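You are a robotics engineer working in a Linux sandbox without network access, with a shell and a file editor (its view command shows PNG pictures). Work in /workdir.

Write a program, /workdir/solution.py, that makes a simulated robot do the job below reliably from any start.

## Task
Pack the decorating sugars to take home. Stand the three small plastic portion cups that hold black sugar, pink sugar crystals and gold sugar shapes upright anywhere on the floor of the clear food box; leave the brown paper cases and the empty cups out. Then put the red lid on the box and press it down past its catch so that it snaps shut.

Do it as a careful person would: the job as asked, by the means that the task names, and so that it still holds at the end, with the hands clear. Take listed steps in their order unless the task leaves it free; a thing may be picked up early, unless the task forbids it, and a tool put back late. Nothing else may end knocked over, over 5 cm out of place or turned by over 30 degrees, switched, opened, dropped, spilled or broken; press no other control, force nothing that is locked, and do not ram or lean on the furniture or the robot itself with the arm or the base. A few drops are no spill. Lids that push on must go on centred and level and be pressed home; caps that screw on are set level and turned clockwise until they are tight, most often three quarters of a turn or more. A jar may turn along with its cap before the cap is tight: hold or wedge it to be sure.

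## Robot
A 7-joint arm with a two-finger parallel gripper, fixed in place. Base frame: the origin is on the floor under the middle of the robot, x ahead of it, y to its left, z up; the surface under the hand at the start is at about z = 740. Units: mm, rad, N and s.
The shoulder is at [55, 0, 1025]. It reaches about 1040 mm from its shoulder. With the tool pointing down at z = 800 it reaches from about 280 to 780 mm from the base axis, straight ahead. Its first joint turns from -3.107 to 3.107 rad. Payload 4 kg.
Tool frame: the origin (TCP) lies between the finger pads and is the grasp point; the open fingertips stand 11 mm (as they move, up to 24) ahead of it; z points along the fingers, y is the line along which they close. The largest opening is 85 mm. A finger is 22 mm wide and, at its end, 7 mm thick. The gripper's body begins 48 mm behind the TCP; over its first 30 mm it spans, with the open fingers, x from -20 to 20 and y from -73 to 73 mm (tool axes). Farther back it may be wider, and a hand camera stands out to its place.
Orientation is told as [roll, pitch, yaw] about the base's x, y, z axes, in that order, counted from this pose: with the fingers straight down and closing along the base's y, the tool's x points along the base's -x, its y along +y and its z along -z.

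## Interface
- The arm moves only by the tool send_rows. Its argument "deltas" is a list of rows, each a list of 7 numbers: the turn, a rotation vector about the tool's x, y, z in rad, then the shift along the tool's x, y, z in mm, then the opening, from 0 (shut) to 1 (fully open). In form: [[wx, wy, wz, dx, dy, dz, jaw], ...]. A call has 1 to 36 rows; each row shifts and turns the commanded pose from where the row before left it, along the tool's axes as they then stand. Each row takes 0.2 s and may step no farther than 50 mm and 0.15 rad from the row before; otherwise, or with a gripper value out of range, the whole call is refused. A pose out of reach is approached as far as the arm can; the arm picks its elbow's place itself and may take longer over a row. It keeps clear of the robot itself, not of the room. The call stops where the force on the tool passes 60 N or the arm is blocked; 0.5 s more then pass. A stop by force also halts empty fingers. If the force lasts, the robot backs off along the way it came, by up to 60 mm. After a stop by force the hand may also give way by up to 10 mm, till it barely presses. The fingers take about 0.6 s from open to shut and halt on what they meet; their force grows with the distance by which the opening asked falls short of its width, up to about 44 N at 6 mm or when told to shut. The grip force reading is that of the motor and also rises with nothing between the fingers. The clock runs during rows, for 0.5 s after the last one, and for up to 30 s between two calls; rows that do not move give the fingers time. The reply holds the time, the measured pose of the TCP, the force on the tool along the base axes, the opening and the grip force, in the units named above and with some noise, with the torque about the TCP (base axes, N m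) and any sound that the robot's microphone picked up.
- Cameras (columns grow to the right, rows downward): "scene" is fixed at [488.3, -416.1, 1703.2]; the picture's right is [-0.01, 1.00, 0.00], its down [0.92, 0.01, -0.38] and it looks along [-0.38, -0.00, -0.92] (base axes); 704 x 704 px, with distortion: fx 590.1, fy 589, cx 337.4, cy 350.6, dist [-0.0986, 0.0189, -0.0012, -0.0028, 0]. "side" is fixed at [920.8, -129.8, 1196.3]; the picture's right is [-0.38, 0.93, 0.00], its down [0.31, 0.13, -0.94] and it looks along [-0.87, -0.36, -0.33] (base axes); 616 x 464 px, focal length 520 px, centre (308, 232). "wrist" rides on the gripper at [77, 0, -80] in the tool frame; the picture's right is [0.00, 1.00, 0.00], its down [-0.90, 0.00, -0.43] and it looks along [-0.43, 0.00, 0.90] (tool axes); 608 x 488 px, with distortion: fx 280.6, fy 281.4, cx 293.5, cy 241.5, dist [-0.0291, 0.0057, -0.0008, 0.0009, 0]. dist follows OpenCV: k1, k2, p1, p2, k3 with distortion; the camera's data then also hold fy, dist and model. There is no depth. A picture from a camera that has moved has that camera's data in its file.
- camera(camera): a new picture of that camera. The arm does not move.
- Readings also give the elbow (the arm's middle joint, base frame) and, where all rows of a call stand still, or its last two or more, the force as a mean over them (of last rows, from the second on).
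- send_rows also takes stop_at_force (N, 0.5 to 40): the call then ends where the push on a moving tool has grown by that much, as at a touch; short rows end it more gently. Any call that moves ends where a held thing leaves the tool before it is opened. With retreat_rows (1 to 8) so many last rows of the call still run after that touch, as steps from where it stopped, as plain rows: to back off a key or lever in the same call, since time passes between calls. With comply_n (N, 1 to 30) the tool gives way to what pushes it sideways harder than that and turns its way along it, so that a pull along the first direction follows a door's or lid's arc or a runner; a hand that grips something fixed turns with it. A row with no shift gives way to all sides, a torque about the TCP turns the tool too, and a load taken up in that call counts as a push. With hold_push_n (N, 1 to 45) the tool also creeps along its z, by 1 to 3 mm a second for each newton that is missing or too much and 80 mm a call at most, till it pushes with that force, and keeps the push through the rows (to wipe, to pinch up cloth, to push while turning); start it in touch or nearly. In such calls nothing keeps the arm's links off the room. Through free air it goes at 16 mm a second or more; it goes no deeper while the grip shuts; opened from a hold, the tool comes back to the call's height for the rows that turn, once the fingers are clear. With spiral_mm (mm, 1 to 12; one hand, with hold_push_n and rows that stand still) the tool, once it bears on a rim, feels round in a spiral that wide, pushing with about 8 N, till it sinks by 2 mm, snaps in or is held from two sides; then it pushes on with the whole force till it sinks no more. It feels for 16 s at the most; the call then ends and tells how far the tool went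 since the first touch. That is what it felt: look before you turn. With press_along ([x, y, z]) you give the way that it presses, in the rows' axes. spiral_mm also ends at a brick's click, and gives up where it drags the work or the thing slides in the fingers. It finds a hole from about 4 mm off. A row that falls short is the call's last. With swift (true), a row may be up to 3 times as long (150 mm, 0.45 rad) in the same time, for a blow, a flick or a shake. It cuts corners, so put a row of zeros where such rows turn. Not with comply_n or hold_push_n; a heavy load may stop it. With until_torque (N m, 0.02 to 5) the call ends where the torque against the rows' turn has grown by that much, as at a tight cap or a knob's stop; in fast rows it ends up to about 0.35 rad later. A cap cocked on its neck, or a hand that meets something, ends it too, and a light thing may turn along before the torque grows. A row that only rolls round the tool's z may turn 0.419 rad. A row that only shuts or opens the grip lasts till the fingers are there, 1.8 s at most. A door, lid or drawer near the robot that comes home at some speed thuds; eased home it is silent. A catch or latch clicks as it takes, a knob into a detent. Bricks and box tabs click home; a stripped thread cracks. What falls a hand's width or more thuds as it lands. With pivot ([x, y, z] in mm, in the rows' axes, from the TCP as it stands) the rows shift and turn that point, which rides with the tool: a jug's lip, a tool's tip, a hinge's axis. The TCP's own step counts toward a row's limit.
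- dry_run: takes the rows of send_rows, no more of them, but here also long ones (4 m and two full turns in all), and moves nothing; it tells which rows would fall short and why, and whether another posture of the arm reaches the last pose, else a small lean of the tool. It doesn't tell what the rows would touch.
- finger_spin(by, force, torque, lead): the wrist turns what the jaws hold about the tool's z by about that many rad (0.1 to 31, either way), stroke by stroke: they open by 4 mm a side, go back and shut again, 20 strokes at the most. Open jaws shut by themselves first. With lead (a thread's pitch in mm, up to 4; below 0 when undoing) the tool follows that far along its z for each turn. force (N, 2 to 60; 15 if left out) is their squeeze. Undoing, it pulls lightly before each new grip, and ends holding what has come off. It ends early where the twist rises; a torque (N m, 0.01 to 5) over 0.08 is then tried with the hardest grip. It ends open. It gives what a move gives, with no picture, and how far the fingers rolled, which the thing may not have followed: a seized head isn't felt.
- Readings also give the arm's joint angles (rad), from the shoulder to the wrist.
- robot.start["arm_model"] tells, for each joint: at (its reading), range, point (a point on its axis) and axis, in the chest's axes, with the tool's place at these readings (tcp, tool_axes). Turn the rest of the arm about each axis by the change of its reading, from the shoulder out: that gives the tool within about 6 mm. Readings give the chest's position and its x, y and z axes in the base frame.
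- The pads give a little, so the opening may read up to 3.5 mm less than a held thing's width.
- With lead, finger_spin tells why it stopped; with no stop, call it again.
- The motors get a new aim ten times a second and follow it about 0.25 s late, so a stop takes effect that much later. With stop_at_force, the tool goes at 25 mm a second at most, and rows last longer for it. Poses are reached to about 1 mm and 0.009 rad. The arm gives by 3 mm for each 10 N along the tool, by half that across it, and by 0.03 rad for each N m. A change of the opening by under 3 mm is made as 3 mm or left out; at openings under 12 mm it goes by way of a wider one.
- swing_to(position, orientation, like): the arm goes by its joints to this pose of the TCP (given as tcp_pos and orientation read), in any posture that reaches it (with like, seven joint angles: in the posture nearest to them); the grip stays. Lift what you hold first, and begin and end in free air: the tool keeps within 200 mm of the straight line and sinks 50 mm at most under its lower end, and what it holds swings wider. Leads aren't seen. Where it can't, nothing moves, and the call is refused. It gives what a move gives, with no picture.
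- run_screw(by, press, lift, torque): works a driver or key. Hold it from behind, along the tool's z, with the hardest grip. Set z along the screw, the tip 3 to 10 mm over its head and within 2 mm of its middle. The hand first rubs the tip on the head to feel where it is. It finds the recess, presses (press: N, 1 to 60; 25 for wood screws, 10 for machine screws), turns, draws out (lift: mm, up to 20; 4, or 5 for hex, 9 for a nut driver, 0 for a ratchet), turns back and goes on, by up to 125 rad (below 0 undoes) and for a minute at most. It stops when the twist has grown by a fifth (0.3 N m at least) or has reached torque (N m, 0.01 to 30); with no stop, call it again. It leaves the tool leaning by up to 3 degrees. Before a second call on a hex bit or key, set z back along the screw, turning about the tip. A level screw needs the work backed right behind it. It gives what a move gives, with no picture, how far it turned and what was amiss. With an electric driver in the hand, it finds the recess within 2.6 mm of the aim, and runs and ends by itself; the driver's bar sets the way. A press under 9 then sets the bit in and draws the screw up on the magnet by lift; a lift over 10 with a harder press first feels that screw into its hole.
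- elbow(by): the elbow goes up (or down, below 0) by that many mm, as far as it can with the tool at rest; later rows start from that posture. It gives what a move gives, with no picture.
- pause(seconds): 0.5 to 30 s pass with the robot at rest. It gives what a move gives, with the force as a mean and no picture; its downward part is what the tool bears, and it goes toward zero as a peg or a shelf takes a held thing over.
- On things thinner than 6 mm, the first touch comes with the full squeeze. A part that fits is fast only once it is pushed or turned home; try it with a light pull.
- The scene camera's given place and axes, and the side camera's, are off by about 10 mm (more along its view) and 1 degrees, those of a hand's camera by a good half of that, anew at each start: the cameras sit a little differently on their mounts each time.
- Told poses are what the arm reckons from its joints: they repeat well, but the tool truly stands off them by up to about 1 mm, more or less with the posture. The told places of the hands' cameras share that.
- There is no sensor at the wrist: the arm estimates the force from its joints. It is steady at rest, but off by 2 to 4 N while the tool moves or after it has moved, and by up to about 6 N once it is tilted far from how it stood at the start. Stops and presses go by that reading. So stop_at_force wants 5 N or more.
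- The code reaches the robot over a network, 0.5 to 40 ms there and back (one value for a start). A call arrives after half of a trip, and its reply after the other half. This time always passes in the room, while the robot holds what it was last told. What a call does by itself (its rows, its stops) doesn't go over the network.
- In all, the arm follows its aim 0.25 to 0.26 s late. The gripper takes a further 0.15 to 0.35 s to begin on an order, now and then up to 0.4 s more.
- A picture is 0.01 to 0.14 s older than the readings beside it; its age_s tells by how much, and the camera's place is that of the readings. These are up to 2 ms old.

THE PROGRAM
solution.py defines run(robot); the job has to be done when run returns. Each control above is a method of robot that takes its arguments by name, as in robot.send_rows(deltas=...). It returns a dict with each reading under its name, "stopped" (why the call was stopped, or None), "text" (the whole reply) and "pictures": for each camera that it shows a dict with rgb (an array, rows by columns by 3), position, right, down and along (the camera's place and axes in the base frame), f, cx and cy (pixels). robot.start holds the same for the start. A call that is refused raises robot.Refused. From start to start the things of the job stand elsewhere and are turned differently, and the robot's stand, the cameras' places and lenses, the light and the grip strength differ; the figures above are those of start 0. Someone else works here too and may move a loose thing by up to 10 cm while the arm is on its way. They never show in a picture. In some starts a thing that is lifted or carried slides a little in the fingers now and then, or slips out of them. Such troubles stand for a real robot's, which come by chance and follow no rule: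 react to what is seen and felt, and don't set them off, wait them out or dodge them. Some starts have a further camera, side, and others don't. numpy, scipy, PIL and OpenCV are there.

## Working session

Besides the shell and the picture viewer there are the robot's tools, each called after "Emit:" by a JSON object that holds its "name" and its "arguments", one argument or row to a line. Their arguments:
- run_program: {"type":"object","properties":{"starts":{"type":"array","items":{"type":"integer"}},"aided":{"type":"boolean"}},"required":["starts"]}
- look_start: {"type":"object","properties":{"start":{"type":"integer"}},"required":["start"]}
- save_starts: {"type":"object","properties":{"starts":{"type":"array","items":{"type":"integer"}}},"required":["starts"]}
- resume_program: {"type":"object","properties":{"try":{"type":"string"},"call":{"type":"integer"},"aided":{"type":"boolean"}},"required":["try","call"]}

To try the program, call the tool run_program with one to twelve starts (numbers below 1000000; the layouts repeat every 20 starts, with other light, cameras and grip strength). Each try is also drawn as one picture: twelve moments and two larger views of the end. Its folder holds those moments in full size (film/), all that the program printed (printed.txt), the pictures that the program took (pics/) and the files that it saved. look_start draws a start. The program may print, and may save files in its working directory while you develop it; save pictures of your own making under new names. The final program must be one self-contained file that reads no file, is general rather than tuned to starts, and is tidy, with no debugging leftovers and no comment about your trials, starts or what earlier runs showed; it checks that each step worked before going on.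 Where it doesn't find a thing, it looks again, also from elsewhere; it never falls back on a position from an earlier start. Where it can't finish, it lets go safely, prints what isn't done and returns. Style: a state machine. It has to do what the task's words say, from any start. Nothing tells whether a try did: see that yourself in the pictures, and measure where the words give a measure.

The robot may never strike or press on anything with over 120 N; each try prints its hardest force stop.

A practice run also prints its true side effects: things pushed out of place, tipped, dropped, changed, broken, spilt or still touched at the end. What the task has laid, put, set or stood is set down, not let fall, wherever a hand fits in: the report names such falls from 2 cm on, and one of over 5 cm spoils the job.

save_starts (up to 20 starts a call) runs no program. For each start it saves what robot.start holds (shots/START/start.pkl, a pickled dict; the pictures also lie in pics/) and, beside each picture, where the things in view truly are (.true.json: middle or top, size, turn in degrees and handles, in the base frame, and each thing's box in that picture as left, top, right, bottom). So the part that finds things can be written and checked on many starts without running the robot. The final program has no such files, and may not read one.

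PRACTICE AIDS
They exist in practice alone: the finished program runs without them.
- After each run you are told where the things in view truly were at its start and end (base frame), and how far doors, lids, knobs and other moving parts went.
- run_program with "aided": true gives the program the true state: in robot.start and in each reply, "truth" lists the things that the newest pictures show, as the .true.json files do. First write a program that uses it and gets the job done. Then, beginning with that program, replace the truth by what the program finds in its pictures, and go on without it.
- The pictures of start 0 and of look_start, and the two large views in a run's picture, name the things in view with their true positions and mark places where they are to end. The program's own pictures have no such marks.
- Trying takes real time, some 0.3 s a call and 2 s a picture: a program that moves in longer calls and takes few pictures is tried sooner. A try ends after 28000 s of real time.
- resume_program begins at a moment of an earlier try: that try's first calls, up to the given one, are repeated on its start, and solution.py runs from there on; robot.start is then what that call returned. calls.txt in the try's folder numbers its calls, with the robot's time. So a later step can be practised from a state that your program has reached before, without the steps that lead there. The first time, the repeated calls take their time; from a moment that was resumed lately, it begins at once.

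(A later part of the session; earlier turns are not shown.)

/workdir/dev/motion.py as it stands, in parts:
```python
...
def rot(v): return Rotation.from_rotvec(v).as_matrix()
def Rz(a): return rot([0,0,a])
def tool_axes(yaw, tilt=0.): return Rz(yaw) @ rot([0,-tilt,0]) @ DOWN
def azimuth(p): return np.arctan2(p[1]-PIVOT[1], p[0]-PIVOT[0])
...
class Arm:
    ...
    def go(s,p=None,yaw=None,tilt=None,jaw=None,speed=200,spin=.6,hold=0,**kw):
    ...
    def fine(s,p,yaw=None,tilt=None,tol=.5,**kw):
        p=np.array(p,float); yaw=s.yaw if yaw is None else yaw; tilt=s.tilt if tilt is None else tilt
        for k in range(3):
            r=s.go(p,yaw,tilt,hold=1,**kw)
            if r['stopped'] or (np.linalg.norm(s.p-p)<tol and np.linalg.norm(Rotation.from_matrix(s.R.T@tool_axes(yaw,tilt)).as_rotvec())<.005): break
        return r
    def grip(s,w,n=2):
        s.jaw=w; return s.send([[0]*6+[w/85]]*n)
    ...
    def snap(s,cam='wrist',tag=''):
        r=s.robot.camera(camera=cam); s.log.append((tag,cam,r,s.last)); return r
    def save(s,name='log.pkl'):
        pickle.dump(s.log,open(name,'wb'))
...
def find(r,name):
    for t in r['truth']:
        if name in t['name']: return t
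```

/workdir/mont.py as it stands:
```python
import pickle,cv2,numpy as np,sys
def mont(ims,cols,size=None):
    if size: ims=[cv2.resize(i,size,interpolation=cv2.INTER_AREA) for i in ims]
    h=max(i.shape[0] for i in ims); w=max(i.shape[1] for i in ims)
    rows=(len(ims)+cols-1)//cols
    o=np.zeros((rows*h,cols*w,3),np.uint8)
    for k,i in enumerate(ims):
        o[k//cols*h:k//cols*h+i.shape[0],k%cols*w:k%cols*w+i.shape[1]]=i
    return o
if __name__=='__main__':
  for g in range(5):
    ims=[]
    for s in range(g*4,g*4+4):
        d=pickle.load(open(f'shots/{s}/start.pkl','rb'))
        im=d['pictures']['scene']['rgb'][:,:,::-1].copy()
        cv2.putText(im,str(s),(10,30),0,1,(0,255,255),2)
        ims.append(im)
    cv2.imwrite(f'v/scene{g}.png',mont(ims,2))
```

Emit:
{"name": "run_program", "arguments": {
  "starts": [1,3,21,7],
  "aided": true
}}

```text
start 1: the program ran to its end; ended at 49 s after 33 calls; force stops 0; side effects: cup gold broken; picture: runs/009_start1/film.png
truly, at the start (base frame, mm): portion cup of black sugar middle [647.0, -67.0, 755.0], turned 90.0 degrees; box top [327.0, -37.0, 744.0], turned -49.0 degrees; portion cup of pink sugar crystals middle [675.0, -27.0, 755.0], turned 90.0 degrees; portion cup of gold sugar shapes middle [674.0, 182.0, 755.0], turned -172.0 degrees; take-home box middle [327.0, -37.0, 774.0], turned -49.0 degrees; table sponge middle [487.0, -315.0, 756.0]; frog pattern card middle [605.0, -200.0, 740.0], its own corners [[675.0, -308.0, 740.0], [676.0, -92.0, 740.0], [536.0, -92.0, 740.0], [535.0, -308.0, 740.0]], 100% lying open
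truly, at the end (base frame, mm): portion cup of black sugar middle [647.0, -67.0, 755.0], turned 90.0 degrees; box top [327.0, -37.0, 744.0], turned -49.0 degrees; portion cup of pink sugar crystals middle [675.0, -27.0, 755.0], turned 90.0 degrees; portion cup of gold sugar shapes middle [674.0, 182.0, 755.0], turned -171.0 degrees; take-home box middle [327.0, -37.0, 774.0], turned -49.0 degrees; wiping cloth middle [542.0, 188.0, 741.0], its own corners [[626.0, 98.0, 742.0], [631.0, 267.0, 742.0], [463.0, 274.0, 741.0], [458.0, 105.0, 741.0]], 100% lying open; baking case of sugar pearls middle [612.0, 33.0, 755.0], turned 90.0 degrees; flat paint brush middle [823.0, 154.0, 744.0], turned -168.0 degrees; paper towel middle [827.0, 172.0, 740.0], its own corners [[946.0, 123.0, 740.0], [919.0, 261.0, 740.0], [708.0, 220.0, 740.0], [735.0, 83.0, 740.0]], 100% lying open; pan of teal food paint middle [684.0, 350.0, 747.0], turned 78.0 degrees; dark icing spatula middle [827.0, 135.0, 748.0], turned -167.0 degrees; pink icing dollop middle [810.0, 32.0, 749.0]; yellow icing dollop middle [772.0, -6.0, 749.0]; green icing dollop middle [853.0, 40.0, 747.0]; baking case of rainbow sprinkles middle [574.0, -47.0, 755.0], turned 90.0 degrees; round iced biscuit middle [838.0, 366.0, 745.0], turned 90.0 degrees
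strength 29.5 rel yaw 8.51071557708364
(41.5: 44.5/0.1 42.0/0.4 ) (41.0: 44.9/0.1 41.2/1.0 ) (40.5: 43.9/0.0 40.8/1.9 ) (40.0: 43.6/0.0 40.8/2.5 ) (39.5: 42.4/0.0 40.8/3.5 ) (39.0: 42.0/0.1 40.0/4.9 ) (38.5: 41.6/0.6 38.4/0.1 crack)

start 3: the program ran to its end; ended at 96 s after 69 calls; force stops 0; side effects: none; picture: runs/009_start3/film.png
truly, at the start (base frame, mm): portion cup of black sugar middle [647.0, -67.0, 755.0], turned 90.0 degrees; box top [320.0, -162.0, 744.0], turned 26.0 degrees; portion cup of pink sugar crystals middle [675.0, -27.0, 755.0], turned 90.0 degrees; portion cup of gold sugar shapes middle [675.0, 141.0, 755.0], turned 5.0 degrees; take-home box middle [320.0, -162.0, 774.0], turned 26.0 degrees; table sponge middle [487.0, -315.0, 756.0]; frog pattern card middle [605.0, -200.0, 740.0], its own corners [[675.0, -308.0, 740.0], [676.0, -92.0, 740.0], [536.0, -92.0, 740.0], [535.0, -308.0, 740.0]], 100% lying open
truly, at the end (base frame, mm): portion cup of black sugar middle [647.0, -67.0, 755.0], turned 90.0 degrees; box top [320.0, -162.0, 744.0], turned 26.0 degrees; portion cup of pink sugar crystals middle [675.0, -27.0, 755.0], turned 90.0 degrees; portion cup of gold sugar shapes middle [675.0, 142.0, 755.0], turned 5.0 degrees; take-home box middle [320.0, -162.0, 774.0], turned 26.0 degrees; baking case of sugar pearls middle [612.0, 33.0, 755.0], turned 90.0 degrees; wiping cloth middle [542.0, 188.0, 741.0], its own corners [[626.0, 98.0, 742.0], [631.0, 267.0, 742.0], [463.0, 274.0, 741.0], [458.0, 105.0, 741.0]], 100% lying open; flat paint brush middle [823.0, 154.0, 744.0], turned -168.0 degrees; paper towel middle [827.0, 172.0, 740.0], its own corners [[946.0, 123.0, 740.0], [919.0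, 261.0, 740.0], [708.0, 220.0, 740.0], [735.0, 83.0, 740.0]], 100% lying open; pink icing dollop middle [810.0, 32.0, 749.0]; yellow icing dollop middle [772.0, -6.0, 749.0]; dark icing spatula middle [827.0, 135.0, 748.0], turned -167.0 degrees; baking case of rainbow sprinkles middle [574.0, -47.0, 755.0], turned 90.0 degrees; green icing dollop middle [853.0, 40.0, 747.0]; pan of teal food paint middle [684.0, 350.0, 747.0], turned 78.0 degrees; purple icing dollop middle [887.0, 19.0, 749.0]
strength 15.1 rel yaw -172.0870592461489
(41.5: 44.8/0.0 42.0/0.0 ) (41.0: 44.1/0.0 41.6/0.8 ) (40.5: 43.1/0.1 41.2/1.5 ) (40.0: 43.1/0.1 41.2/2.6 ) (39.5: 42.8/0.1 41.2/1.6 ) (39.0: 42.0/0.2 40.9/3.2 ) (38.5: 41.6/0.8 40.5/4.8 ) (38.0: 42.0/0.0 40.5/5.2 ) (37.5: 41.2/0.6 40.1/5.0 ) (37.0: 37.2/13.5 38.8/3.2 ) (36.5: 40.1/0.6 38.4/4.7 ) (36.0: 39.5/1.4 38.4/5.4 ) (35.5: 39.5/1.2 38.4/5.2 ) (35.0: 38.8/3.3 38.0/7.2 ) (34.5: 38.8/2.8 38.0/7.8 ) (34.0: 38.8/3.0 38.0/8.2 ) (33.5: 38.8/4.0 37.6/9.9 ) (33.0: 38.4/4.3 37.6/11.4 ) (32.5: 38.4/5.3 37.6/10.8 )

start 21: the program ran to its end; ended at 43 s after 30 calls; force stops 0; side effects: cup gold broken; picture: runs/009_start21/film.png
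truly, at the start (base frame, mm): portion cup of black sugar middle [647.0, -67.0, 755.0], turned 90.0 degrees; box top [327.0, -37.0, 744.0], turned -49.0 degrees; portion cup of pink sugar crystals middle [675.0, -27.0, 755.0], turned 90.0 degrees; portion cup of gold sugar shapes middle [674.0, 182.0, 755.0], turned -172.0 degrees; take-home box middle [327.0, -37.0, 774.0], turned -49.0 degrees; table sponge middle [487.0, -315.0, 756.0]; frog pattern card middle [605.0, -200.0, 740.0], its own corners [[675.0, -308.0, 740.0], [676.0, -92.0, 740.0], [536.0, -92.0, 740.0], [535.0, -308.0, 740.0]], 100% lying open; baking case of rainbow sprinkles middle [574.0, -47.0, 755.0], turned 90.0 degrees; baking case of sugar pearls middle [612.0, 33.0, 755.0], turned 90.0 degrees; baking case of mixed sprinkles middle [762.0, -251.0, 755.0], turned 90.0 degrees
truly, at the end (base frame, mm): portion cup of black sugar middle [647.0, -67.0, 755.0], turned 90.0 degrees; box top [327.0, -37.0, 744.0], turned -49.0 degrees; portion cup of pink sugar crystals middle [675.0, -27.0, 755.0], turned 90.0 degrees; portion cup of gold sugar shapes middle [674.0, 182.0, 755.0], turned -171.0 degrees; take-home box middle [327.0, -37.0, 774.0], turned -49.0 degrees; wiping cloth middle [542.0, 188.0, 741.0], its own corners [[626.0, 98.0, 742.0], [631.0, 267.0, 742.0], [463.0, 274.0, 741.0], [458.0, 105.0, 741.0]], 100% lying open; baking case of sugar pearls middle [612.0, 33.0, 755.0], turned 90.0 degrees; flat paint brush middle [823.0, 154.0, 744.0], turned -168.0 degrees; paper towel middle [827.0, 172.0, 740.0], its own corners [[946.0, 123.0, 740.0], [919.0, 261.0, 740.0], [708.0, 220.0, 740.0], [735.0, 83.0, 740.0]], 100% lying open; pan of teal food paint middle [684.0,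 350.0, 747.0], turned 78.0 degrees; dark icing spatula middle [827.0, 135.0, 748.0], turned -167.0 degrees; pink icing dollop middle [810.0, 32.0, 749.0]; yellow icing dollop middle [772.0, -6.0, 749.0]; green icing dollop middle [853.0, 40.0, 747.0]; baking case of rainbow sprinkles middle [574.0, -47.0, 755.0], turned 90.0 degrees; round iced biscuit middle [838.0, 366.0, 745.0], turned 90.0 degrees
strength 27.4 rel yaw 8.51071557708364
(41.5: 44.7/0.0 42.0/0.2 ) (41.0: 44.1/0.2 41.7/0.8 ) (40.5: 44.4/0.1 41.1/1.3 ) (40.0: 42.9/0.0 40.8/1.9 ) (39.5: 42.3/0.0 40.8/3.0 ) (39.0: 42.3/0.0 35.7/17.7 crack)

start 7: the program ran to its end; ended at 46 s after 30 calls; force stops 0; side effects: cup black broken; picture: runs/009_start7/film.png
truly, at the start (base frame, mm): portion cup of black sugar middle [603.0, -155.0, 755.0], turned -104.0 degrees; box top [433.0, -93.0, 744.0], turned 174.0 degrees; portion cup of pink sugar crystals middle [775.0, -27.0, 755.0], turned 90.0 degrees; portion cup of gold sugar shapes middle [823.0, 49.0, 755.0], turned 93.0 degrees; take-home box middle [433.0, -93.0, 774.0], turned 174.0 degrees; lid middle [430.0, 190.0, 758.0], turned 90.0 degrees; teaspoon middle [430.0, 535.0, 747.0], turned -180.0 degrees; teaspoon middle [412.0, 571.0, 747.0], turned 178.0 degrees; wiping cloth middle [642.0, 188.0, 741.0], its own corners [[726.0, 98.0, 742.0], [731.0, 267.0, 742.0], [563.0, 274.0, 741.0], [558.0, 105.0, 741.0]], 100% lying open; teaspoon middle [434.0, 607.0, 747.0], turned 176.0 degrees
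truly, at the end (base frame, mm): portion cup of black sugar middle [603.0, -156.0, 755.0], turned -104.0 degrees; box top [433.0, -93.0, 744.0], turned 174.0 degrees; portion cup of pink sugar crystals middle [775.0, -27.0, 755.0], turned 90.0 degrees; portion cup of gold sugar shapes middle [823.0, 49.0, 755.0], turned 93.0 degrees; take-home box middle [433.0, -93.0, 774.0], turned 174.0 degrees; baking case of rainbow sprinkles middle [674.0, -47.0, 755.0], turned 90.0 degrees; frog pattern card middle [705.0, -200.0, 740.0], its own corners [[775.0, -308.0, 740.0], [776.0, -92.0, 740.0], [636.0, -92.0, 740.0], [635.0, -308.0, 740.0]], 100% lying open; table sponge middle [587.0, -315.0, 756.0]; baking case of sugar pearls middle [712.0, 33.0, 755.0], turned 90.0 degrees; baking case of mixed sprinkles middle [862.0, -251.0, 755.0], turned 90.0 degrees
strength 17.2 rel yaw -91.93145871328406
(41.5: 44.4/0.0 42.0/1.3 ) (41.0: 44.8/0.1 41.6/0.9 ) (40.5: 43.0/0.0 41.3/1.6 ) (40.0: 43.0/0.0 41.3/1.9 ) (39.5: 43.0/0.0 40.9/3.4 ) (39.0: 42.3/0.1 38.5/0.2 crack)
```

```bash
cd /workdir && cat > dev/e9.py <<'E'
def run(robot):
    a=Arm(robot); S=robot.start
    cups=[find(S,n) for n in ('gold sugar','black sugar','pink sugar')]
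    P=[np.array(t['centre']) for t in cups]
    k=0 if np.linalg.norm(P[0]-P[2])>np.linalg.norm(P[1]-P[2]) else 1
    g=cups[k]; c=P[k].copy(); c[2]=0
    Z=lambda z:np.array([0,0,z])
    yaw=azimuth(c)+np.pi
    a.go(c+Z(900),yaw,0,jaw=0); a.grip(0); print('strength',a.last['finger_force'])
    a.grip(54)
    rng=np.random.default_rng(1)
    for i,(w,pre) in enumerate([(41,1),(41,0),(40.6,1),(40.6,0),(40.6,1),(40.6,0),(40.2,1),(40.2,0),(40.2,1),(40.2,0),(39.8,1),(39.8,1),(39.8,0)]):
        y=yaw+rng.uniform(-.5,.5); cc=c+[*rng.uniform(-2,2,2),0]
        a.go(cc+Z(810),y,0)
        a.fine(cc+Z(774),y,0,speed=60,tol=1)
        if pre: a.grip(w+3.5,2)
        r=a.grip(w,3); h=r.get('heard','')
        r2=a.go(cc+Z(810),speed=60); h+=r2.get('heard','')
        r2=a.go(cc+Z(810)+[-30,0,0],speed=150); h+=r2.get('heard','')
        t=find(a.snap(),g['name'])
        print(w,pre,r['opening'],r['finger_force'],'|',r2['opening'],r2['finger_force'],t['centre'][2],t['tilt'],h)
        a.go(cc+Z(810),speed=150)
        a.fine(cc+Z(774.5),y,0,speed=60,tol=1)
        a.grip(54,2); a.go(a.p+Z(35))
        c=np.array(find(a.snap(),g['name'])['centre']);c[2]=0
        if h: break
    a.go(a.p+Z(350),tilt=.6)
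    a.snap()
E
cat dev/motion.py dev/e9.py > solution.py
```

```text
(no output)
```

Emit:
{"name": "run_program", "arguments": {
  "starts": [1,7,33],
  "aided": true
}}

```text
start 1: the program ran to its end; ended at 198 s after 171 calls; force stops 0; side effects: cup gold broken; picture: runs/010_start1/film.png
truly, at the start (base frame, mm): portion cup of black sugar middle [647.0, -67.0, 755.0], turned 90.0 degrees; box top [327.0, -37.0, 744.0], turned -49.0 degrees; portion cup of pink sugar crystals middle [675.0, -27.0, 755.0], turned 90.0 degrees; portion cup of gold sugar shapes middle [674.0, 182.0, 755.0], turned -172.0 degrees; take-home box middle [327.0, -37.0, 774.0], turned -49.0 degrees; table sponge middle [487.0, -315.0, 756.0]; frog pattern card middle [605.0, -200.0, 740.0], its own corners [[675.0, -308.0, 740.0], [676.0, -92.0, 740.0], [536.0, -92.0, 740.0], [535.0, -308.0, 740.0]], 100% lying open
truly, at the end (base frame, mm): portion cup of black sugar middle [647.0, -67.0, 755.0], turned 90.0 degrees; box top [327.0, -37.0, 744.0], turned -49.0 degrees; portion cup of pink sugar crystals middle [675.0, -27.0, 755.0], turned 90.0 degrees; portion cup of gold sugar shapes middle [672.0, 189.0, 755.0], turned -173.0 degrees; take-home box middle [327.0, -37.0, 774.0], turned -49.0 degrees; wiping cloth middle [542.0, 188.0, 741.0], its own corners [[626.0, 98.0, 742.0], [631.0, 267.0, 742.0], [463.0, 274.0, 741.0], [458.0, 105.0, 741.0]], 100% lying open; baking case of sugar pearls middle [612.0, 33.0, 755.0], turned 90.0 degrees; flat paint brush middle [823.0, 154.0, 744.0], turned -168.0 degrees; pan of teal food paint middle [684.0, 350.0, 747.0], turned 78.0 degrees; paper towel middle [827.0, 172.0, 740.0], its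 own corners [[946.0, 123.0, 740.0], [919.0, 261.0, 740.0], [708.0, 220.0, 740.0], [735.0, 83.0, 740.0]], 100% lying open; dark icing spatula middle [827.0, 135.0, 748.0], turned -167.0 degrees; pink icing dollop middle [810.0, 32.0, 749.0]; yellow icing dollop middle [772.0, -6.0, 749.0]; green icing dollop middle [853.0, 40.0, 747.0]; round iced biscuit middle [838.0, 366.0, 745.0], turned 90.0 degrees; pan of pink food paint middle [710.0, 432.0, 747.0], turned 98.0 degrees
strength 29.5
41 1 41.6 0.7 | 41.6 1.4 791.0 0 
41 0 41.6 0.3 | 41.6 0.9 790.0 0 
40.6 1 40.8 0.3 | 40.8 1.0 791.0 0 
40.6 0 41.2 1.1 | 41.2 0.7 791.0 0 
40.6 1 41.2 0.2 | 41.2 0.8 791.0 0 
40.6 0 41.2 0.6 | 41.2 0.4 791.0 0 
40.2 1 41.2 2.2 | 41.2 1.8 790.0 0 
40.2 0 41.2 0.8 | 41.2 0.6 790.0 1 
40.2 1 40.8 1.8 | 40.8 2.4 790.0 0 
40.2 0 41.2 1.4 | 41.2 1.3 791.0 0 
39.8 1 40.8 2.4 | 40.8 2.1 790.0 0 
39.8 1 40.0 1.8 | 40.0 1.1 791.0 1 
39.8 0 39.6 0.1 | 39.6 0.0 755.0 0 crack

start 7: the program ran to its end; ended at 203 s after 171 calls; force stops 0; side effects: none; picture: runs/010_start7/film.png
truly, at the start (base frame, mm): portion cup of black sugar middle [603.0, -155.0, 755.0], turned -104.0 degrees; box top [433.0, -93.0, 744.0], turned 174.0 degrees; portion cup of pink sugar crystals middle [775.0, -27.0, 755.0], turned 90.0 degrees; portion cup of gold sugar shapes middle [823.0, 49.0, 755.0], turned 93.0 degrees; take-home box middle [433.0, -93.0, 774.0], turned 174.0 degrees; lid middle [430.0, 190.0, 758.0], turned 90.0 degrees; teaspoon middle [430.0, 535.0, 747.0], turned -180.0 degrees; teaspoon middle [412.0, 571.0, 747.0], turned 178.0 degrees; wiping cloth middle [642.0, 188.0, 741.0], its own corners [[726.0, 98.0, 742.0], [731.0, 267.0, 742.0], [563.0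, 274.0, 741.0], [558.0, 105.0, 741.0]], 100% lying open; teaspoon middle [434.0, 607.0, 747.0], turned 176.0 degrees
truly, at the end (base frame, mm): portion cup of black sugar middle [602.0, -154.0, 755.0], turned -104.0 degrees; box top [433.0, -93.0, 744.0], turned 174.0 degrees; portion cup of pink sugar crystals middle [775.0, -27.0, 755.0], turned 90.0 degrees; portion cup of gold sugar shapes middle [823.0, 49.0, 755.0], turned 93.0 degrees; take-home box middle [433.0, -93.0, 774.0], turned 174.0 degrees; baking case of rainbow sprinkles middle [674.0, -47.0, 755.0], turned 90.0 degrees; frog pattern card middle [705.0, -200.0, 740.0], its own corners [[775.0, -308.0, 740.0], [776.0, -92.0, 740.0], [636.0, -92.0, 740.0], [635.0, -308.0, 740.0]], 100% lying open; table sponge middle [587.0, -315.0, 756.0]; baking case of sugar pearls middle [712.0, 33.0, 755.0], turned 90.0 degrees; baking case of mixed sprinkles middle [862.0, -251.0, 755.0], turned 90.0 degrees; painted cake middle [918.0, -115.0, 760.0]; yellow icing dollop middle [872.0, -6.0, 749.0]; used wooden palette middle [908.0, -63.0, 742.0], turned 90.0 degrees; wiping cloth middle [642.0, 188.0, 741.0], its own corners [[726.0, 98.0, 742.0], [731.0, 267.0, 742.0], [563.0, 274.0, 741.0], [558.0, 105.0, 741.0]], 100% lying open; pink icing dollop middle [910.0, 32.0, 749.0]
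strength 16.7
41 1 42.0 1.0 | 42.0 1.2 791.0 0 
41 0 41.6 0.9 | 41.6 1.2 790.0 1 
40.6 1 41.3 0.9 | 41.3 0.7 790.0 0 
40.6 0 41.6 0.7 | 41.6 1.3 791.0 0 
40.6 1 40.9 0.9 | 40.9 1.0 790.0 0 
40.6 0 41.3 0.6 | 41.3 1.2 792.0 0 
40.2 1 41.3 1.7 | 41.3 1.5 791.0 0 
40.2 0 40.2 1.5 | 40.2 0.7 791.0 0 
40.2 1 41.3 1.6 | 41.3 1.6 790.0 0 
40.2 0 40.2 0.9 | 40.2 0.2 791.0 0 
39.8 1 41.3 3.0 | 41.3 2.8 791.0 0 
39.8 1 40.2 1.4 | 40.2 1.9 790.0 1 
39.8 0 49.7 0.1 | 41.3 2.2 790.0 0

start 33: the program ran to its end; ended at 224 s after 187 calls; force stops 0; side effects: none; picture: runs/010_start33/film.png
truly, at the start (base frame, mm): portion cup of black sugar middle [697.0, -67.0, 755.0], turned 90.0 degrees; box top [403.0, -54.0, 744.0], turned 149.0 degrees; portion cup of pink sugar crystals middle [725.0, -28.0, 755.0], turned 90.0 degrees; portion cup of gold sugar shapes middle [707.0, 163.0, 755.0], turned 103.0 degrees; take-home box middle [403.0, -54.0, 774.0], turned 149.0 degrees; lid middle [380.0, 190.0, 758.0], turned 90.0 degrees; wiping cloth middle [592.0, 187.0, 741.0], its own corners [[676.0, 98.0, 742.0], [681.0, 267.0, 742.0], [513.0, 274.0, 741.0], [508.0, 105.0, 741.0]], 100% lying open; baking case of sugar pearls middle [662.0, 33.0, 755.0], turned 90.0 degrees; baking case of rainbow sprinkles middle [624.0, -47.0, 755.0], turned 90.0 degrees; teaspoon middle [380.0, 535.0, 747.0], turned -180.0 degrees
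truly, at the end (base frame, mm): portion cup of black sugar middle [697.0, -67.0, 755.0], turned 90.0 degrees; box top [403.0, -54.0, 744.0], turned 149.0 degrees; portion cup of pink sugar crystals middle [725.0, -28.0, 755.0], turned 90.0 degrees; portion cup of gold sugar shapes middle [701.0, 176.0, 755.0], turned 106.0 degrees; take-home box middle [403.0, -54.0, 774.0], turned 149.0 degrees; wiping cloth middle [592.0, 187.0, 741.0], its own corners [[676.0, 98.0, 742.0], [681.0, 267.0, 742.0], [513.0, 274.0, 741.0], [508.0, 105.0, 741.0]], 100% lying open; baking case of sugar pearls middle [662.0, 33.0, 755.0], turned 90.0 degrees; pan of teal food paint middle [734.0, 350.0, 747.0], turned 78.0 degrees; flat paint brush middle [873.0, 154.0, 744.0], turned -168.0 degrees; paper towel middle [877.0, 171.0, 740.0], its own corners [[996.0, 123.0, 740.0], [970.0, 261.0, 740.0], [758.0, 220.0, 740.0], [785.0, 82.0, 740.0]], 100% lying open; pink icing dollop middle [860.0, 32.0, 749.0]; dark icing spatula middle [877.0, 135.0, 748.0], turned -167.0 degrees; yellow icing dollop middle [822.0, -7.0, 749.0]; baking case of rainbow sprinkles middle [624.0, -47.0, 755.0], turned 90.0 degrees; green icing dollop middle [904.0, 40.0, 747.0]; pan of pink food paint middle [760.0, 432.0, 747.0], turned 98.0 degrees
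strength 20.3
41 1 41.6 0.6 | 41.6 0.3 791.0 0 
41 0 41.6 1.4 | 41.6 1.1 791.0 1 
40.6 1 41.6 0.5 | 41.6 0.1 791.0 1 
40.6 0 41.2 1.5 | 41.2 1.3 791.0 0 
40.6 1 41.2 0.1 | 41.2 0.2 777.0 13 
40.6 0 41.6 0.9 | 41.6 1.1 790.0 0 
40.2 1 41.2 1.2 | 41.2 1.4 791.0 0 
40.2 0 40.9 1.1 | 40.9 1.4 791.0 1 
40.2 1 41.2 1.4 | 41.2 1.5 791.0 0 
40.2 0 40.3 1.0 | 40.3 0.3 791.0 1 
39.8 1 40.9 2.9 | 40.9 2.7 791.0 0 
39.8 1 40.3 1.6 | 40.3 2.4 790.0 0 
39.8 0 41.2 1.8 | 41.2 2.2 791.0 0
```

```bash
cd /workdir && cat > dev/e10.py <<'E'
def view(a,xy,z,twist,tilt,tag):
    yaw=azimuth(xy)+np.pi+twist
    p=np.array([xy[0],xy[1],z])-tool_axes(yaw,tilt)@[77,0,-80]
    r=a.go(p,yaw,tilt,speed=220,spin=.7,hold=1)
    if np.linalg.norm(a.p-p)>3: print('short',tag,a.p-p,r['stopped'],r['joint angles'])
    return a.snap(tag=tag)
def run(robot):
    a=Arm(robot); S=robot.start
    pk=find(S,'pink sugar'); b=find(S,'take-home')
    ly=np.radians(pk['yaw']); lc=np.array(pk['centre'])+Rz(ly-np.pi/2)@[-345,217,0]
    s=np.sign(S['joint angles'][6])
    view(a,lc,1000,s*1.9,-.2,'lid'); view(a,lc,950,0,-.2,'lid'); view(a,lc,1000,-s*1.9,-.2,'lid')
    view(a,b['centre'],1030,-s*1.6,-.2,'box'); view(a,b['centre'],1030,0,-.2,'box')
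    view(a,np.array(b['centre'])+[40,-50,0],1100,0,-.2,'box')
    for n in ('black','pink','gold'):
        c=np.array(find(S,n+' sugar')['centre'])
        view(a,c,950,0,-.25,n)
    view(a,np.array(pk['centre'])*.85,1150,0,-.3,'over')
    a.snap('scene','scene')
    a.save()
    a.go(a.p*[.4,.4,1]+[0,0,150],tilt=0)
E
cat dev/motion.py dev/e10.py > solution.py
```

```text
(no output)
```

Emit:
{"name": "run_program", "arguments": {
  "starts": [0,5,9,10,14,15,18,19],
  "aided": true
}}

```text
start 0: the program ran to its end; ended at 31 s after 22 calls; force stops 0; side effects: none; picture: runs/011_start0/film.png
truly, at the start (base frame, mm): portion cup of black sugar middle [148.0, -702.0, 755.0], turned -158.0 degrees; box top [1.0, -515.0, 744.0], turned 123.0 degrees; portion cup of pink sugar crystals middle [387.0, -709.0, 755.0], turned 45.0 degrees; portion cup of gold sugar shapes middle [425.0, -684.0, 755.0], turned 45.0 degrees; take-home box middle [1.0, -515.0, 774.0], turned 123.0 degrees; table sponge middle [51.0, -779.0, 756.0]
truly, at the end (base frame, mm): portion cup of black sugar middle [148.0, -702.0, 755.0], turned -158.0 degrees; box top [1.0, -515.0, 744.0], turned 123.0 degrees; portion cup of pink sugar crystals middle [387.0, -709.0, 755.0], turned 45.0 degrees; portion cup of gold sugar shapes middle [425.0, -684.0, 755.0], turned 45.0 degrees; take-home box middle [1.0, -515.0, 774.0], turned 123.0 degrees

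start 5: the program ran to its end; ended at 31 s after 22 calls; force stops 0; side effects: none; picture: runs/011_start5/film.png
truly, at the start (base frame, mm): portion cup of black sugar middle [797.0, 33.0, 755.0], turned 90.0 degrees; box top [414.0, -93.0, 744.0], turned -17.0 degrees; portion cup of pink sugar crystals middle [825.0, 73.0, 755.0], turned 90.0 degrees; portion cup of gold sugar shapes middle [853.0, 142.0, 755.0], turned -169.0 degrees; take-home box middle [414.0, -93.0, 774.0], turned -17.0 degrees; lid middle [480.0, 290.0, 758.0], turned 90.0 degrees; wiping cloth middle [692.0, 288.0, 741.0], its own corners [[776.0, 198.0, 742.0], [781.0, 367.0, 742.0], [613.0, 374.0, 741.0], [608.0, 205.0, 741.0]], 100% lying open
truly, at the end (base frame, mm): portion cup of black sugar middle [797.0, 33.0, 755.0], turned 90.0 degrees; box top [414.0, -93.0, 744.0], turned -17.0 degrees; portion cup of pink sugar crystals middle [825.0, 73.0, 755.0], turned 90.0 degrees; portion cup of gold sugar shapes middle [853.0, 142.0, 755.0], turned -169.0 degrees; take-home box middle [414.0, -93.0, 774.0], turned -17.0 degrees

start 9: the program ran to its end; ended at 29 s after 22 calls; force stops 0; side effects: none; picture: runs/011_start9/film.png
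truly, at the start (base frame, mm): portion cup of black sugar middle [647.0, -67.0, 755.0], turned 90.0 degrees; box top [385.0, -38.0, 744.0], turned -38.0 degrees; portion cup of pink sugar crystals middle [675.0, -27.0, 755.0], turned 90.0 degrees; portion cup of gold sugar shapes middle [684.0, 17.0, 755.0], turned 90.0 degrees; take-home box middle [385.0, -38.0, 774.0], turned -38.0 degrees; lid middle [330.0, 190.0, 758.0], turned 90.0 degrees; wiping cloth middle [542.0, 188.0, 741.0], its own corners [[626.0, 98.0, 742.0], [631.0, 267.0, 742.0], [463.0, 274.0, 741.0], [458.0, 105.0, 741.0]], 100% lying open; baking case of sugar pearls middle [612.0, 33.0, 755.0], turned 90.0 degrees; baking case of rainbow sprinkles middle [574.0, -47.0, 755.0], turned 90.0 degrees
truly, at the end (base frame, mm): portion cup of black sugar middle [647.0, -67.0, 755.0], turned 90.0 degrees; box top [385.0, -38.0, 744.0], turned -38.0 degrees; portion cup of pink sugar crystals middle [675.0, -27.0, 755.0], turned 90.0 degrees; portion cup of gold sugar shapes middle [684.0, 17.0, 755.0], turned 90.0 degrees; take-home box middle [385.0, -38.0, 774.0], turned -38.0 degrees

start 10: the program ran to its end; ended at 32 s after 22 calls; force stops 0; side effects: none; picture: runs/011_start10/film.png
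truly, at the start (base frame, mm): portion cup of black sugar middle [697.0, -67.0, 755.0], turned 90.0 degrees; box top [411.0, -14.0, 744.0], turned 96.0 degrees; portion cup of pink sugar crystals middle [725.0, -27.0, 755.0], turned 90.0 degrees; portion cup of gold sugar shapes middle [741.0, 43.0, 755.0], turned -7.0 degrees; take-home box middle [411.0, -14.0, 774.0], turned 96.0 degrees; table sponge middle [537.0, -315.0, 756.0]; baking case of rainbow sprinkles middle [624.0, -47.0, 755.0], turned 90.0 degrees; frog pattern card middle [655.0, -200.0, 740.0], its own corners [[725.0, -308.0, 740.0], [726.0, -92.0, 740.0], [586.0, -92.0, 740.0], [585.0, -308.0, 740.0]], 100% lying open; baking case of sugar pearls middle [662.0, 33.0, 755.0], turned 90.0 degrees
truly, at the end (base frame, mm): portion cup of black sugar middle [697.0, -67.0, 755.0], turned 90.0 degrees; box top [411.0, -14.0, 744.0], turned 96.0 degrees; portion cup of pink sugar crystals middle [725.0, -27.0, 755.0], turned 90.0 degrees; portion cup of gold sugar shapes middle [741.0, 43.0, 755.0], turned -7.0 degrees; take-home box middle [411.0, -14.0, 774.0], turned 96.0 degrees

start 14: the program ran to its end; ended at 32 s after 22 calls; force stops 0; side effects: none; picture: runs/011_start14/film.png
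truly, at the start (base frame, mm): portion cup of black sugar middle [647.0, -67.0, 755.0], turned 90.0 degrees; box top [278.0, -167.0, 744.0], turned -90.0 degrees; portion cup of pink sugar crystals middle [675.0, -27.0, 755.0], turned 90.0 degrees; portion cup of gold sugar shapes middle [684.0, 17.0, 755.0], turned 90.0 degrees; take-home box middle [278.0, -167.0, 774.0], turned -90.0 degrees; table sponge middle [487.0, -315.0, 756.0]
truly, at the end (base frame, mm): portion cup of black sugar middle [647.0, -67.0, 755.0], turned 90.0 degrees; box top [278.0, -167.0, 744.0], turned -90.0 degrees; portion cup of pink sugar crystals middle [675.0, -27.0, 755.0], turned 90.0 degrees; portion cup of gold sugar shapes middle [684.0, 17.0, 755.0], turned 90.0 degrees; take-home box middle [278.0, -167.0, 774.0], turned -90.0 degrees

start 15: the program ran to its end; ended at 34 s after 22 calls; force stops 0; side effects: none; picture: runs/011_start15/film.png
truly, at the start (base frame, mm): portion cup of black sugar middle [317.0, 697.0, 755.0], turned 180.0 degrees; box top [391.0, 392.0, 744.0], turned -15.0 degrees; portion cup of pink sugar crystals middle [278.0, 725.0, 755.0], turned 180.0 degrees; portion cup of gold sugar shapes middle [195.0, 783.0, 755.0], turned -92.0 degrees; take-home box middle [391.0, 392.0, 774.0], turned -15.0 degrees; lid middle [60.0, 380.0, 758.0], turned 180.0 degrees; wiping cloth middle [63.0, 592.0, 741.0], its own corners [[152.0, 676.0, 742.0], [-16.0, 681.0, 742.0], [-24.0, 513.0, 741.0], [145.0, 508.0, 741.0]], 100% lying open; pan of teal food paint middle [-100.0, 734.0, 747.0], turned 168.0 degrees; teaspoon middle [-285.0, 380.0, 747.0], turned -90.0 degrees; baking case of sugar pearls middle [218.0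, 662.0, 755.0], turned 180.0 degrees; teaspoon middle [-321.0, 362.0, 747.0], turned -92.0 degrees; pan of pink food paint middle [-182.0, 760.0, 747.0], turned -172.0 degrees; baking case of rainbow sprinkles middle [297.0, 623.0, 755.0], turned 180.0 degrees; pan of yellow food paint middle [-247.0, 728.0, 747.0], turned -155.0 degrees; teaspoon middle [-357.0, 384.0, 747.0], turned -94.0 degrees
truly, at the end (base frame, mm): portion cup of black sugar middle [317.0, 697.0, 755.0], turned 180.0 degrees; box top [391.0, 392.0, 744.0], turned -15.0 degrees; portion cup of pink sugar crystals middle [278.0, 725.0, 755.0], turned 180.0 degrees; portion cup of gold sugar shapes middle [195.0, 783.0, 755.0], turned -92.0 degrees; take-home box middle [391.0, 392.0, 774.0], turned -15.0 degrees

start 18: the program ran to its end; ended at 32 s after 22 calls; force stops 0; side effects: none; picture: runs/011_start18/film.png
truly, at the start (base frame, mm): portion cup of black sugar middle [697.0, -17.0, 755.0], turned 90.0 degrees; box top [310.0, -34.0, 744.0], turned 172.0 degrees; portion cup of pink sugar crystals middle [725.0, 23.0, 755.0], turned 90.0 degrees; portion cup of gold sugar shapes middle [757.0, 104.0, 755.0], turned 68.0 degrees; take-home box middle [310.0, -34.0, 774.0], turned 172.0 degrees; table sponge middle [537.0, -265.0, 756.0]; frog pattern card middle [655.0, -150.0, 740.0], its own corners [[725.0, -258.0, 740.0], [726.0, -42.0, 740.0], [586.0, -42.0, 740.0], [585.0, -258.0, 740.0]], 100% lying open; baking case of rainbow sprinkles middle [624.0, 3.0, 755.0], turned 90.0 degrees
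truly, at the end (base frame, mm): portion cup of black sugar middle [697.0, -17.0, 755.0], turned 90.0 degrees; box top [310.0, -34.0, 744.0], turned 172.0 degrees; portion cup of pink sugar crystals middle [725.0, 23.0, 755.0], turned 90.0 degrees; portion cup of gold sugar shapes middle [757.0, 104.0, 755.0], turned 68.0 degrees; take-home box middle [310.0, -34.0, 774.0], turned 172.0 degrees

start 19: the program ran to its end; ended at 30 s after 22 calls; force stops 0; side effects: none; picture: runs/011_start19/film.png
truly, at the start (base frame, mm): portion cup of black sugar middle [621.0, -110.0, 755.0], turned 4.0 degrees; box top [483.0, 94.0, 744.0], turned 171.0 degrees; portion cup of pink sugar crystals middle [825.0, 72.0, 755.0], turned 90.0 degrees; portion cup of gold sugar shapes middle [848.0, 143.0, 755.0], turned -78.0 degrees; take-home box middle [483.0, 94.0, 774.0], turned 171.0 degrees; lid middle [480.0, 290.0, 758.0], turned 90.0 degrees; teaspoon middle [480.0, 635.0, 747.0], turned -180.0 degrees; teaspoon middle [462.0, 671.0, 747.0], turned 178.0 degrees; wiping cloth middle [692.0, 287.0, 741.0], its own corners [[776.0, 198.0, 742.0], [781.0, 367.0, 742.0], [613.0, 374.0, 741.0], [608.0, 205.0, 741.0]], 100% lying open
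truly, at the end (base frame, mm): portion cup of black sugar middle [621.0, -110.0, 755.0], turned 4.0 degrees; box top [483.0, 94.0, 744.0], turned 171.0 degrees; portion cup of pink sugar crystals middle [825.0, 72.0, 755.0], turned 90.0 degrees; portion cup of gold sugar shapes middle [848.0, 143.0, 755.0], turned -78.0 degrees; take-home box middle [483.0, 94.0, 774.0], turned 171.0 degrees
```

```bash
cd /workdir && cat > a.py <<'E'
import pickle,cv2,numpy as np
from mont import mont
ims=[]
for s in [0,10,14,19]:
    L=pickle.load(open(f'runs/011_start{s}/log.pkl','rb'))
    for k in [1,4,7]:
        ims.append(L[k][2]['pictures']['wrist']['rgb'][:,:,::-1])
cv2.imwrite('v/a.png',mont(ims,3,(456,366)))
E
python3 a.py
```

```text
(no output)
```

View /workdir/v/a.png

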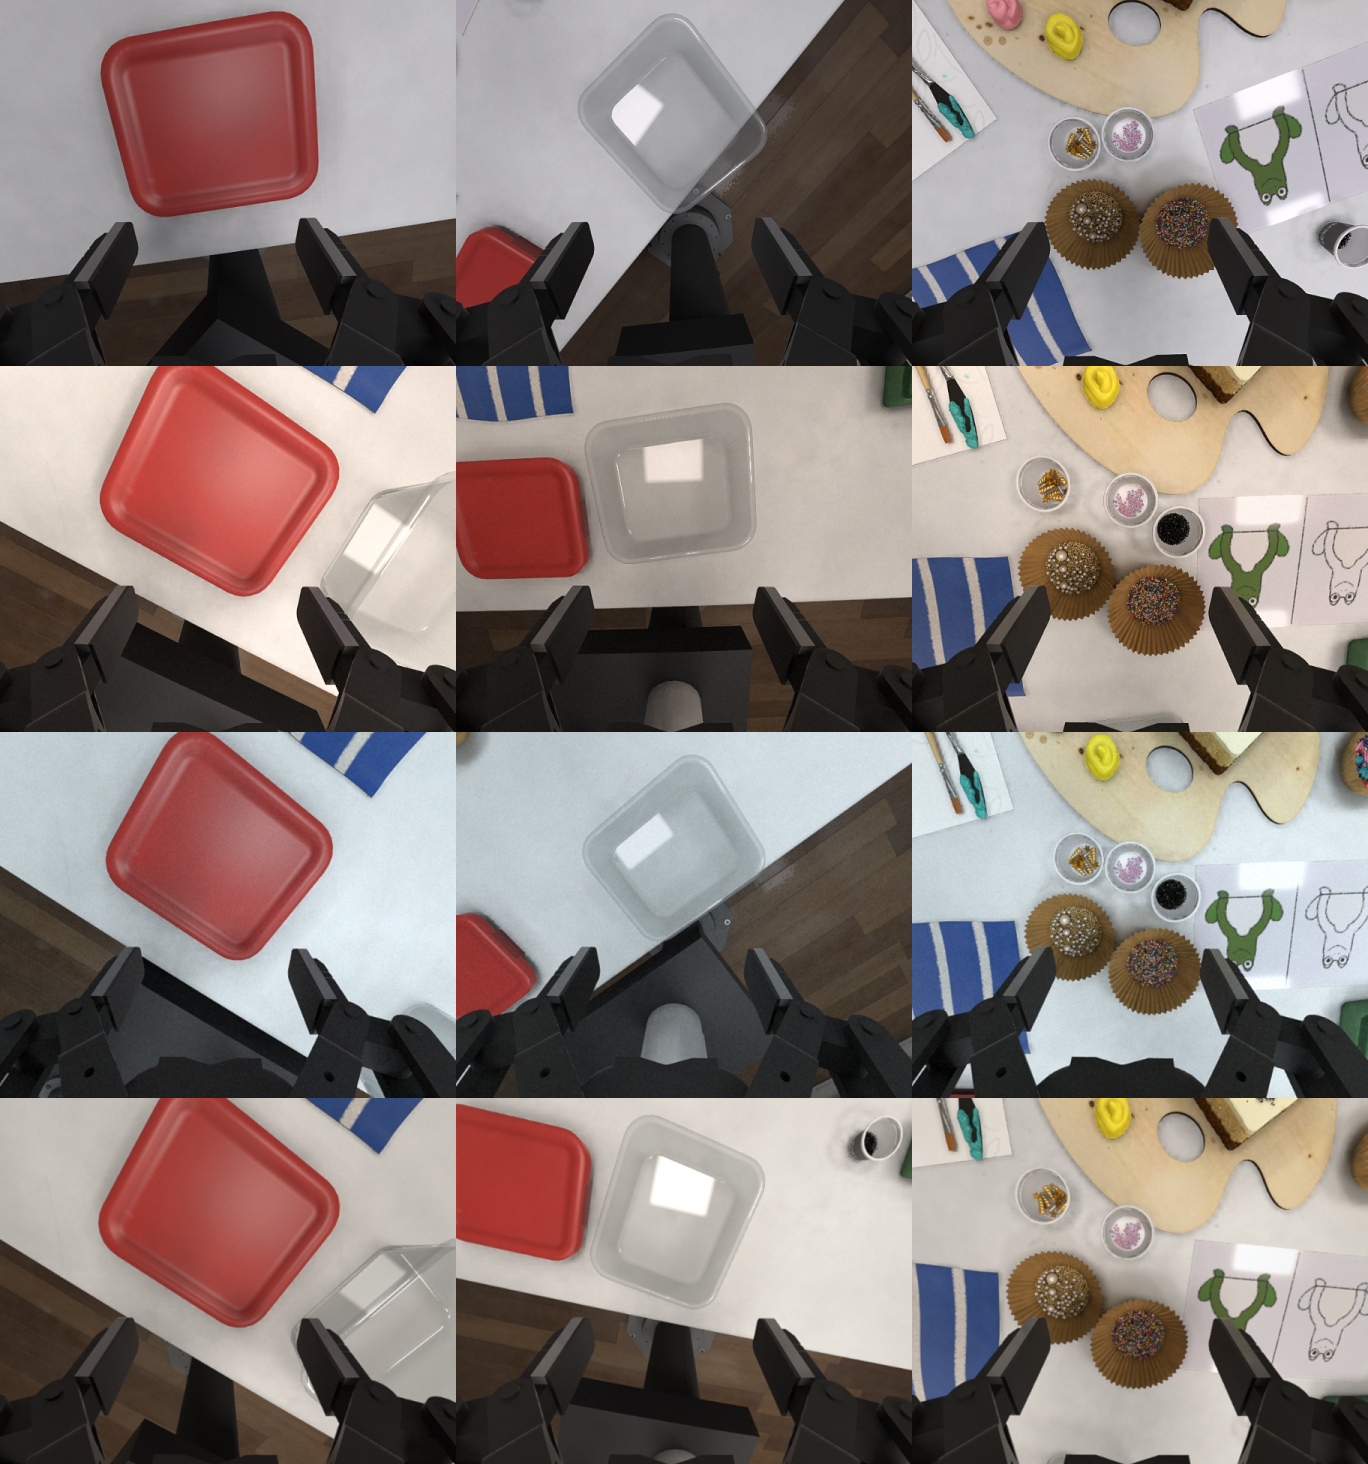

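```bash
cd /workdir && cat > dev/t_lid.py <<'E'
import sys,pickle,cv2,numpy as np
sys.path.insert(0,'dev')
from motion import *
from scipy.optimize import least_squares
from scipy import ndimage
class View:
    def __init__(s,pic,fix=np.zeros(6)):
        s.pic=pic; s.rgb=pic['rgb']
        ax=Rotation.from_matrix(np.array([pic['right'],pic['down'],pic['along']],float).T).as_matrix()
        s.R=ax@rot(fix[3:]); s.C=np.array(pic['position'],float)+ax@fix[:3]
        s.K=np.array([[pic['f'],0,pic['cx']],[0,pic.get('fy',pic['f']),pic['cy']],[0,0,1.]]); s.D=np.array(pic.get('dist',np.zeros(5)),float)
    def project(s,P):
        q=(P-s.C)@s.R; x,y=q[...,0]/q[...,2],q[...,1]/q[...,2]; r=x*x+y*y; k1,k2,p1,p2,k3=s.D
        g=1+r*(k1+r*(k2+r*k3))
        return np.stack([s.K[0,0]*(x*g+2*p1*x*y+p2*(r+2*x*x))+s.K[0,2],s.K[1,1]*(y*g+p1*(r+2*y*y)+2*p2*x*y)+s.K[1,2]],-1)
    def ideal(s,uv):
        n=cv2.undistortPoints(np.asarray(uv,float).reshape(-1,1,2),s.K,s.D).reshape(-1,2); return np.c_[n,np.ones(len(n))]
def outline(hx,hy,r,step=3):
    P=[];N=[]
    for k,(a,b) in enumerate([(hx,hy),(hy,hx)]*2):
        t=np.arange(-(b-r),b-r,step); an=np.arange(0,np.pi/2,step/r)
        p=np.r_[np.c_[np.full_like(t,a),t],np.c_[a-r+r*np.cos(an),b-r+r*np.sin(an)]]; n=np.r_[np.c_[np.ones_like(t),0*t],np.c_[np.cos(an),np.sin(an)]]
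        Q=Rz(k*np.pi/2)[:2,:2]; P.append(p@Q.T); N.append(n@Q.T)
    return np.vstack(P),np.vstack(N)
def sdf(q,hx,hy,r):
    d=np.abs(q[:,:2])-[hx-r,hy-r]; return np.hypot(*np.maximum(d,0).T)+np.minimum(d.max(1),0)-r
def sample(im,uv): return ndimage.map_coordinates(im,[uv[...,1],uv[...,0]],order=1,cval=np.nan)
def lid_edges(v,pose,ch,reach=14):
    P,N=outline(85.,75.,24.); Q=Rz(pose[2])
    P3=np.c_[P,np.full(len(P),765.)]@Q.T+[pose[0],pose[1],0]; N3=np.c_[N,0*P[:,0]]@Q.T
    u=v.project(P3); t=v.project(P3+np.cross([0,0,1],N3))-u; n=np.c_[t[:,1],-t[:,0]]; n/=np.linalg.norm(n,axis=1)[:,None]
    n*=np.sign(((v.project(P3+N3)-u)*n).sum(1))[:,None]
    f=v.rgb.astype(float); im=(f[...,0]-(f[...,1]+f[...,2])/2) if ch==0 else -f[...,1]
    ts=np.arange(-reach,reach+.01,.25); pr=sample(im,u[:,None]+ts[:,None]*n[:,None])
    g=-ndimage.gaussian_filter1d(pr,3,axis=1,order=1)*4; ok=np.isfinite(g).all(1); g=np.nan_to_num(g)
    k=g[:,1:-1].argmax(1)+1; i=np.arange(len(k)); a,b,c=g[i,k-1],g[i,k],g[i,k+1]
    d=ts[k]+.25*.5*(a-c)/(a-2*b+c-1e-9)
    ok&=b>8
    return (u+d[:,None]*n)[ok]
if __name__=='__main__':
  for ch in (0,1):
    D=[]
    for s in [0,5,9,10,14,15,18,19]:
        L=pickle.load(open(f'runs/011_start{s}/log.pkl','rb')); S=L[7][2]
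        pk=find(S,'pink sugar'); ly=np.radians(pk['yaw']); t=find(L[1][2],'lid'); pose=np.array([*t['centre'][:2],np.radians(t['yaw'])])
        pics=[L[k][2]['pictures']['wrist'] for k in range(3)]
        E=[View(p).ideal(lid_edges(View(p),pose,ch)) for p in pics]
        D.append((s,pose,pics,E))
    def res(x,shape,pics,E):
        hx,hy,r,rho=shape; o=[]
        for p,e in zip(pics,E):
            v=View(p,x[3:9]*[1,1,1,.001,.001,.001]); d=e@v.R.T; k=(767-rho-v.C[2])/d[:,2]; P=v.C+k[:,None]*d
            q=(P-[x[0],x[1],0])@Rz(x[2]); sd=lambda q:sdf(q,hx-rho,hy-rho,r-rho); s0=sd(q)
            tan=(s0-sd(q-.1*(d/-d[:,2:])@Rz(x[2])))/.1
            o.append(s0-rho*np.sqrt(1+tan**2))
        return np.concatenate(o)
    def allres(X):
        return np.concatenate([np.r_[res(X[4+9*i:13+9*i],X[:4],d[2],d[3]),X[7+9*i:10+9*i]/5*.5,X[10+9*i:13+9*i]/10*.5] for i,d in enumerate(D)])
    X0=np.r_[85,75,24,3,np.concatenate([np.r_[d[1],np.zeros(6)] for d in D])]
    r=least_squares(allres,X0,loss='soft_l1',f_scale=.3,x_scale=np.r_[1,1,1,1,np.tile([1,1,.01,1,1,1,3,3,3],len(D))])
    print('shape',r.x[:4])
    for i,d in enumerate(D):
        x=r.x[4+9*i:13+9*i]; e=res(x,r.x[:4],d[2],d[3])
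        print(d[0],(x[:3]-d[1])*[1,1,57.3],x[3:],'rms',np.round(1.48*np.median(abs(e)),3),len(e))
E
python3 dev/t_lid.py
```

```text
shape [84.36 74.43 29.57  1.77]
0 [-0.65 -0.88  1.29] [ 2.79  3.43  4.22 -0.84  6.53  0.66] rms 0.092 606
5 [ 0.18 -0.   -0.32] [ 2.36  5.66 -2.63 -4.01  8.74  2.71] rms 0.129 584
9 [ 0.07  0.71 -0.02] [-3.41 -0.78  1.84 -1.07  9.04  1.39] rms 0.075 589
10 [-0.01 -0.44 -0.35] [ 1.33  3.69  4.68  0.77 -0.21 -0.04] rms 0.09 591
14 [ 0.18  0.06 -0.69] [ 0.62  4.06 -6.54 -1.46  1.42  3.57] rms 0.16 589
15 [ 0.36 -1.1   0.2 ] [  2.4    2.67  -1.06 -16.89  -1.32  -0.78] rms 0.104 606
18 [ 0.27 -0.67 -0.02] [ 0.88  2.17  0.62 -8.13 -4.12 -1.02] rms 0.095 588
19 [-0.17  0.95 -0.45] [ 1.88  4.05  4.83 -0.71 -1.49  2.11] rms 0.093 589
shape [84.66 74.74 29.82  2.11]
0 [-0.58 -0.86  1.3 ] [ 2.86  3.34  3.99 -1.52  6.15  0.9 ] rms 0.088 602
5 [ 0.17  0.06 -0.33] [ 2.08  6.09 -3.02 -2.62  9.71  3.34] rms 0.092 584
9 [ 0.12  0.81 -0.03] [-3.43 -0.79  1.63 -1.24  9.04  1.46] rms 0.071 589
10 [ 0.   -0.32 -0.36] [ 1.27  3.67  4.45  0.49 -0.07  0.19] rms 0.094 591
14 [ 0.21  0.15 -0.7 ] [ 0.59  4.04 -6.76 -1.71  1.45  3.8 ] rms 0.152 589
15 [ 0.27 -1.07  0.21] [  2.28   2.5   -1.29 -17.76  -0.9   -0.73] rms 0.108 606
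18 [ 0.3  -0.56 -0.01] [ 0.8   2.1   0.44 -8.52 -3.8  -1.08] rms 0.078 588
19 [-0.12  1.06 -0.44] [ 1.88  3.98  4.64 -1.11 -1.51  2.06] rms 0.099 589
```

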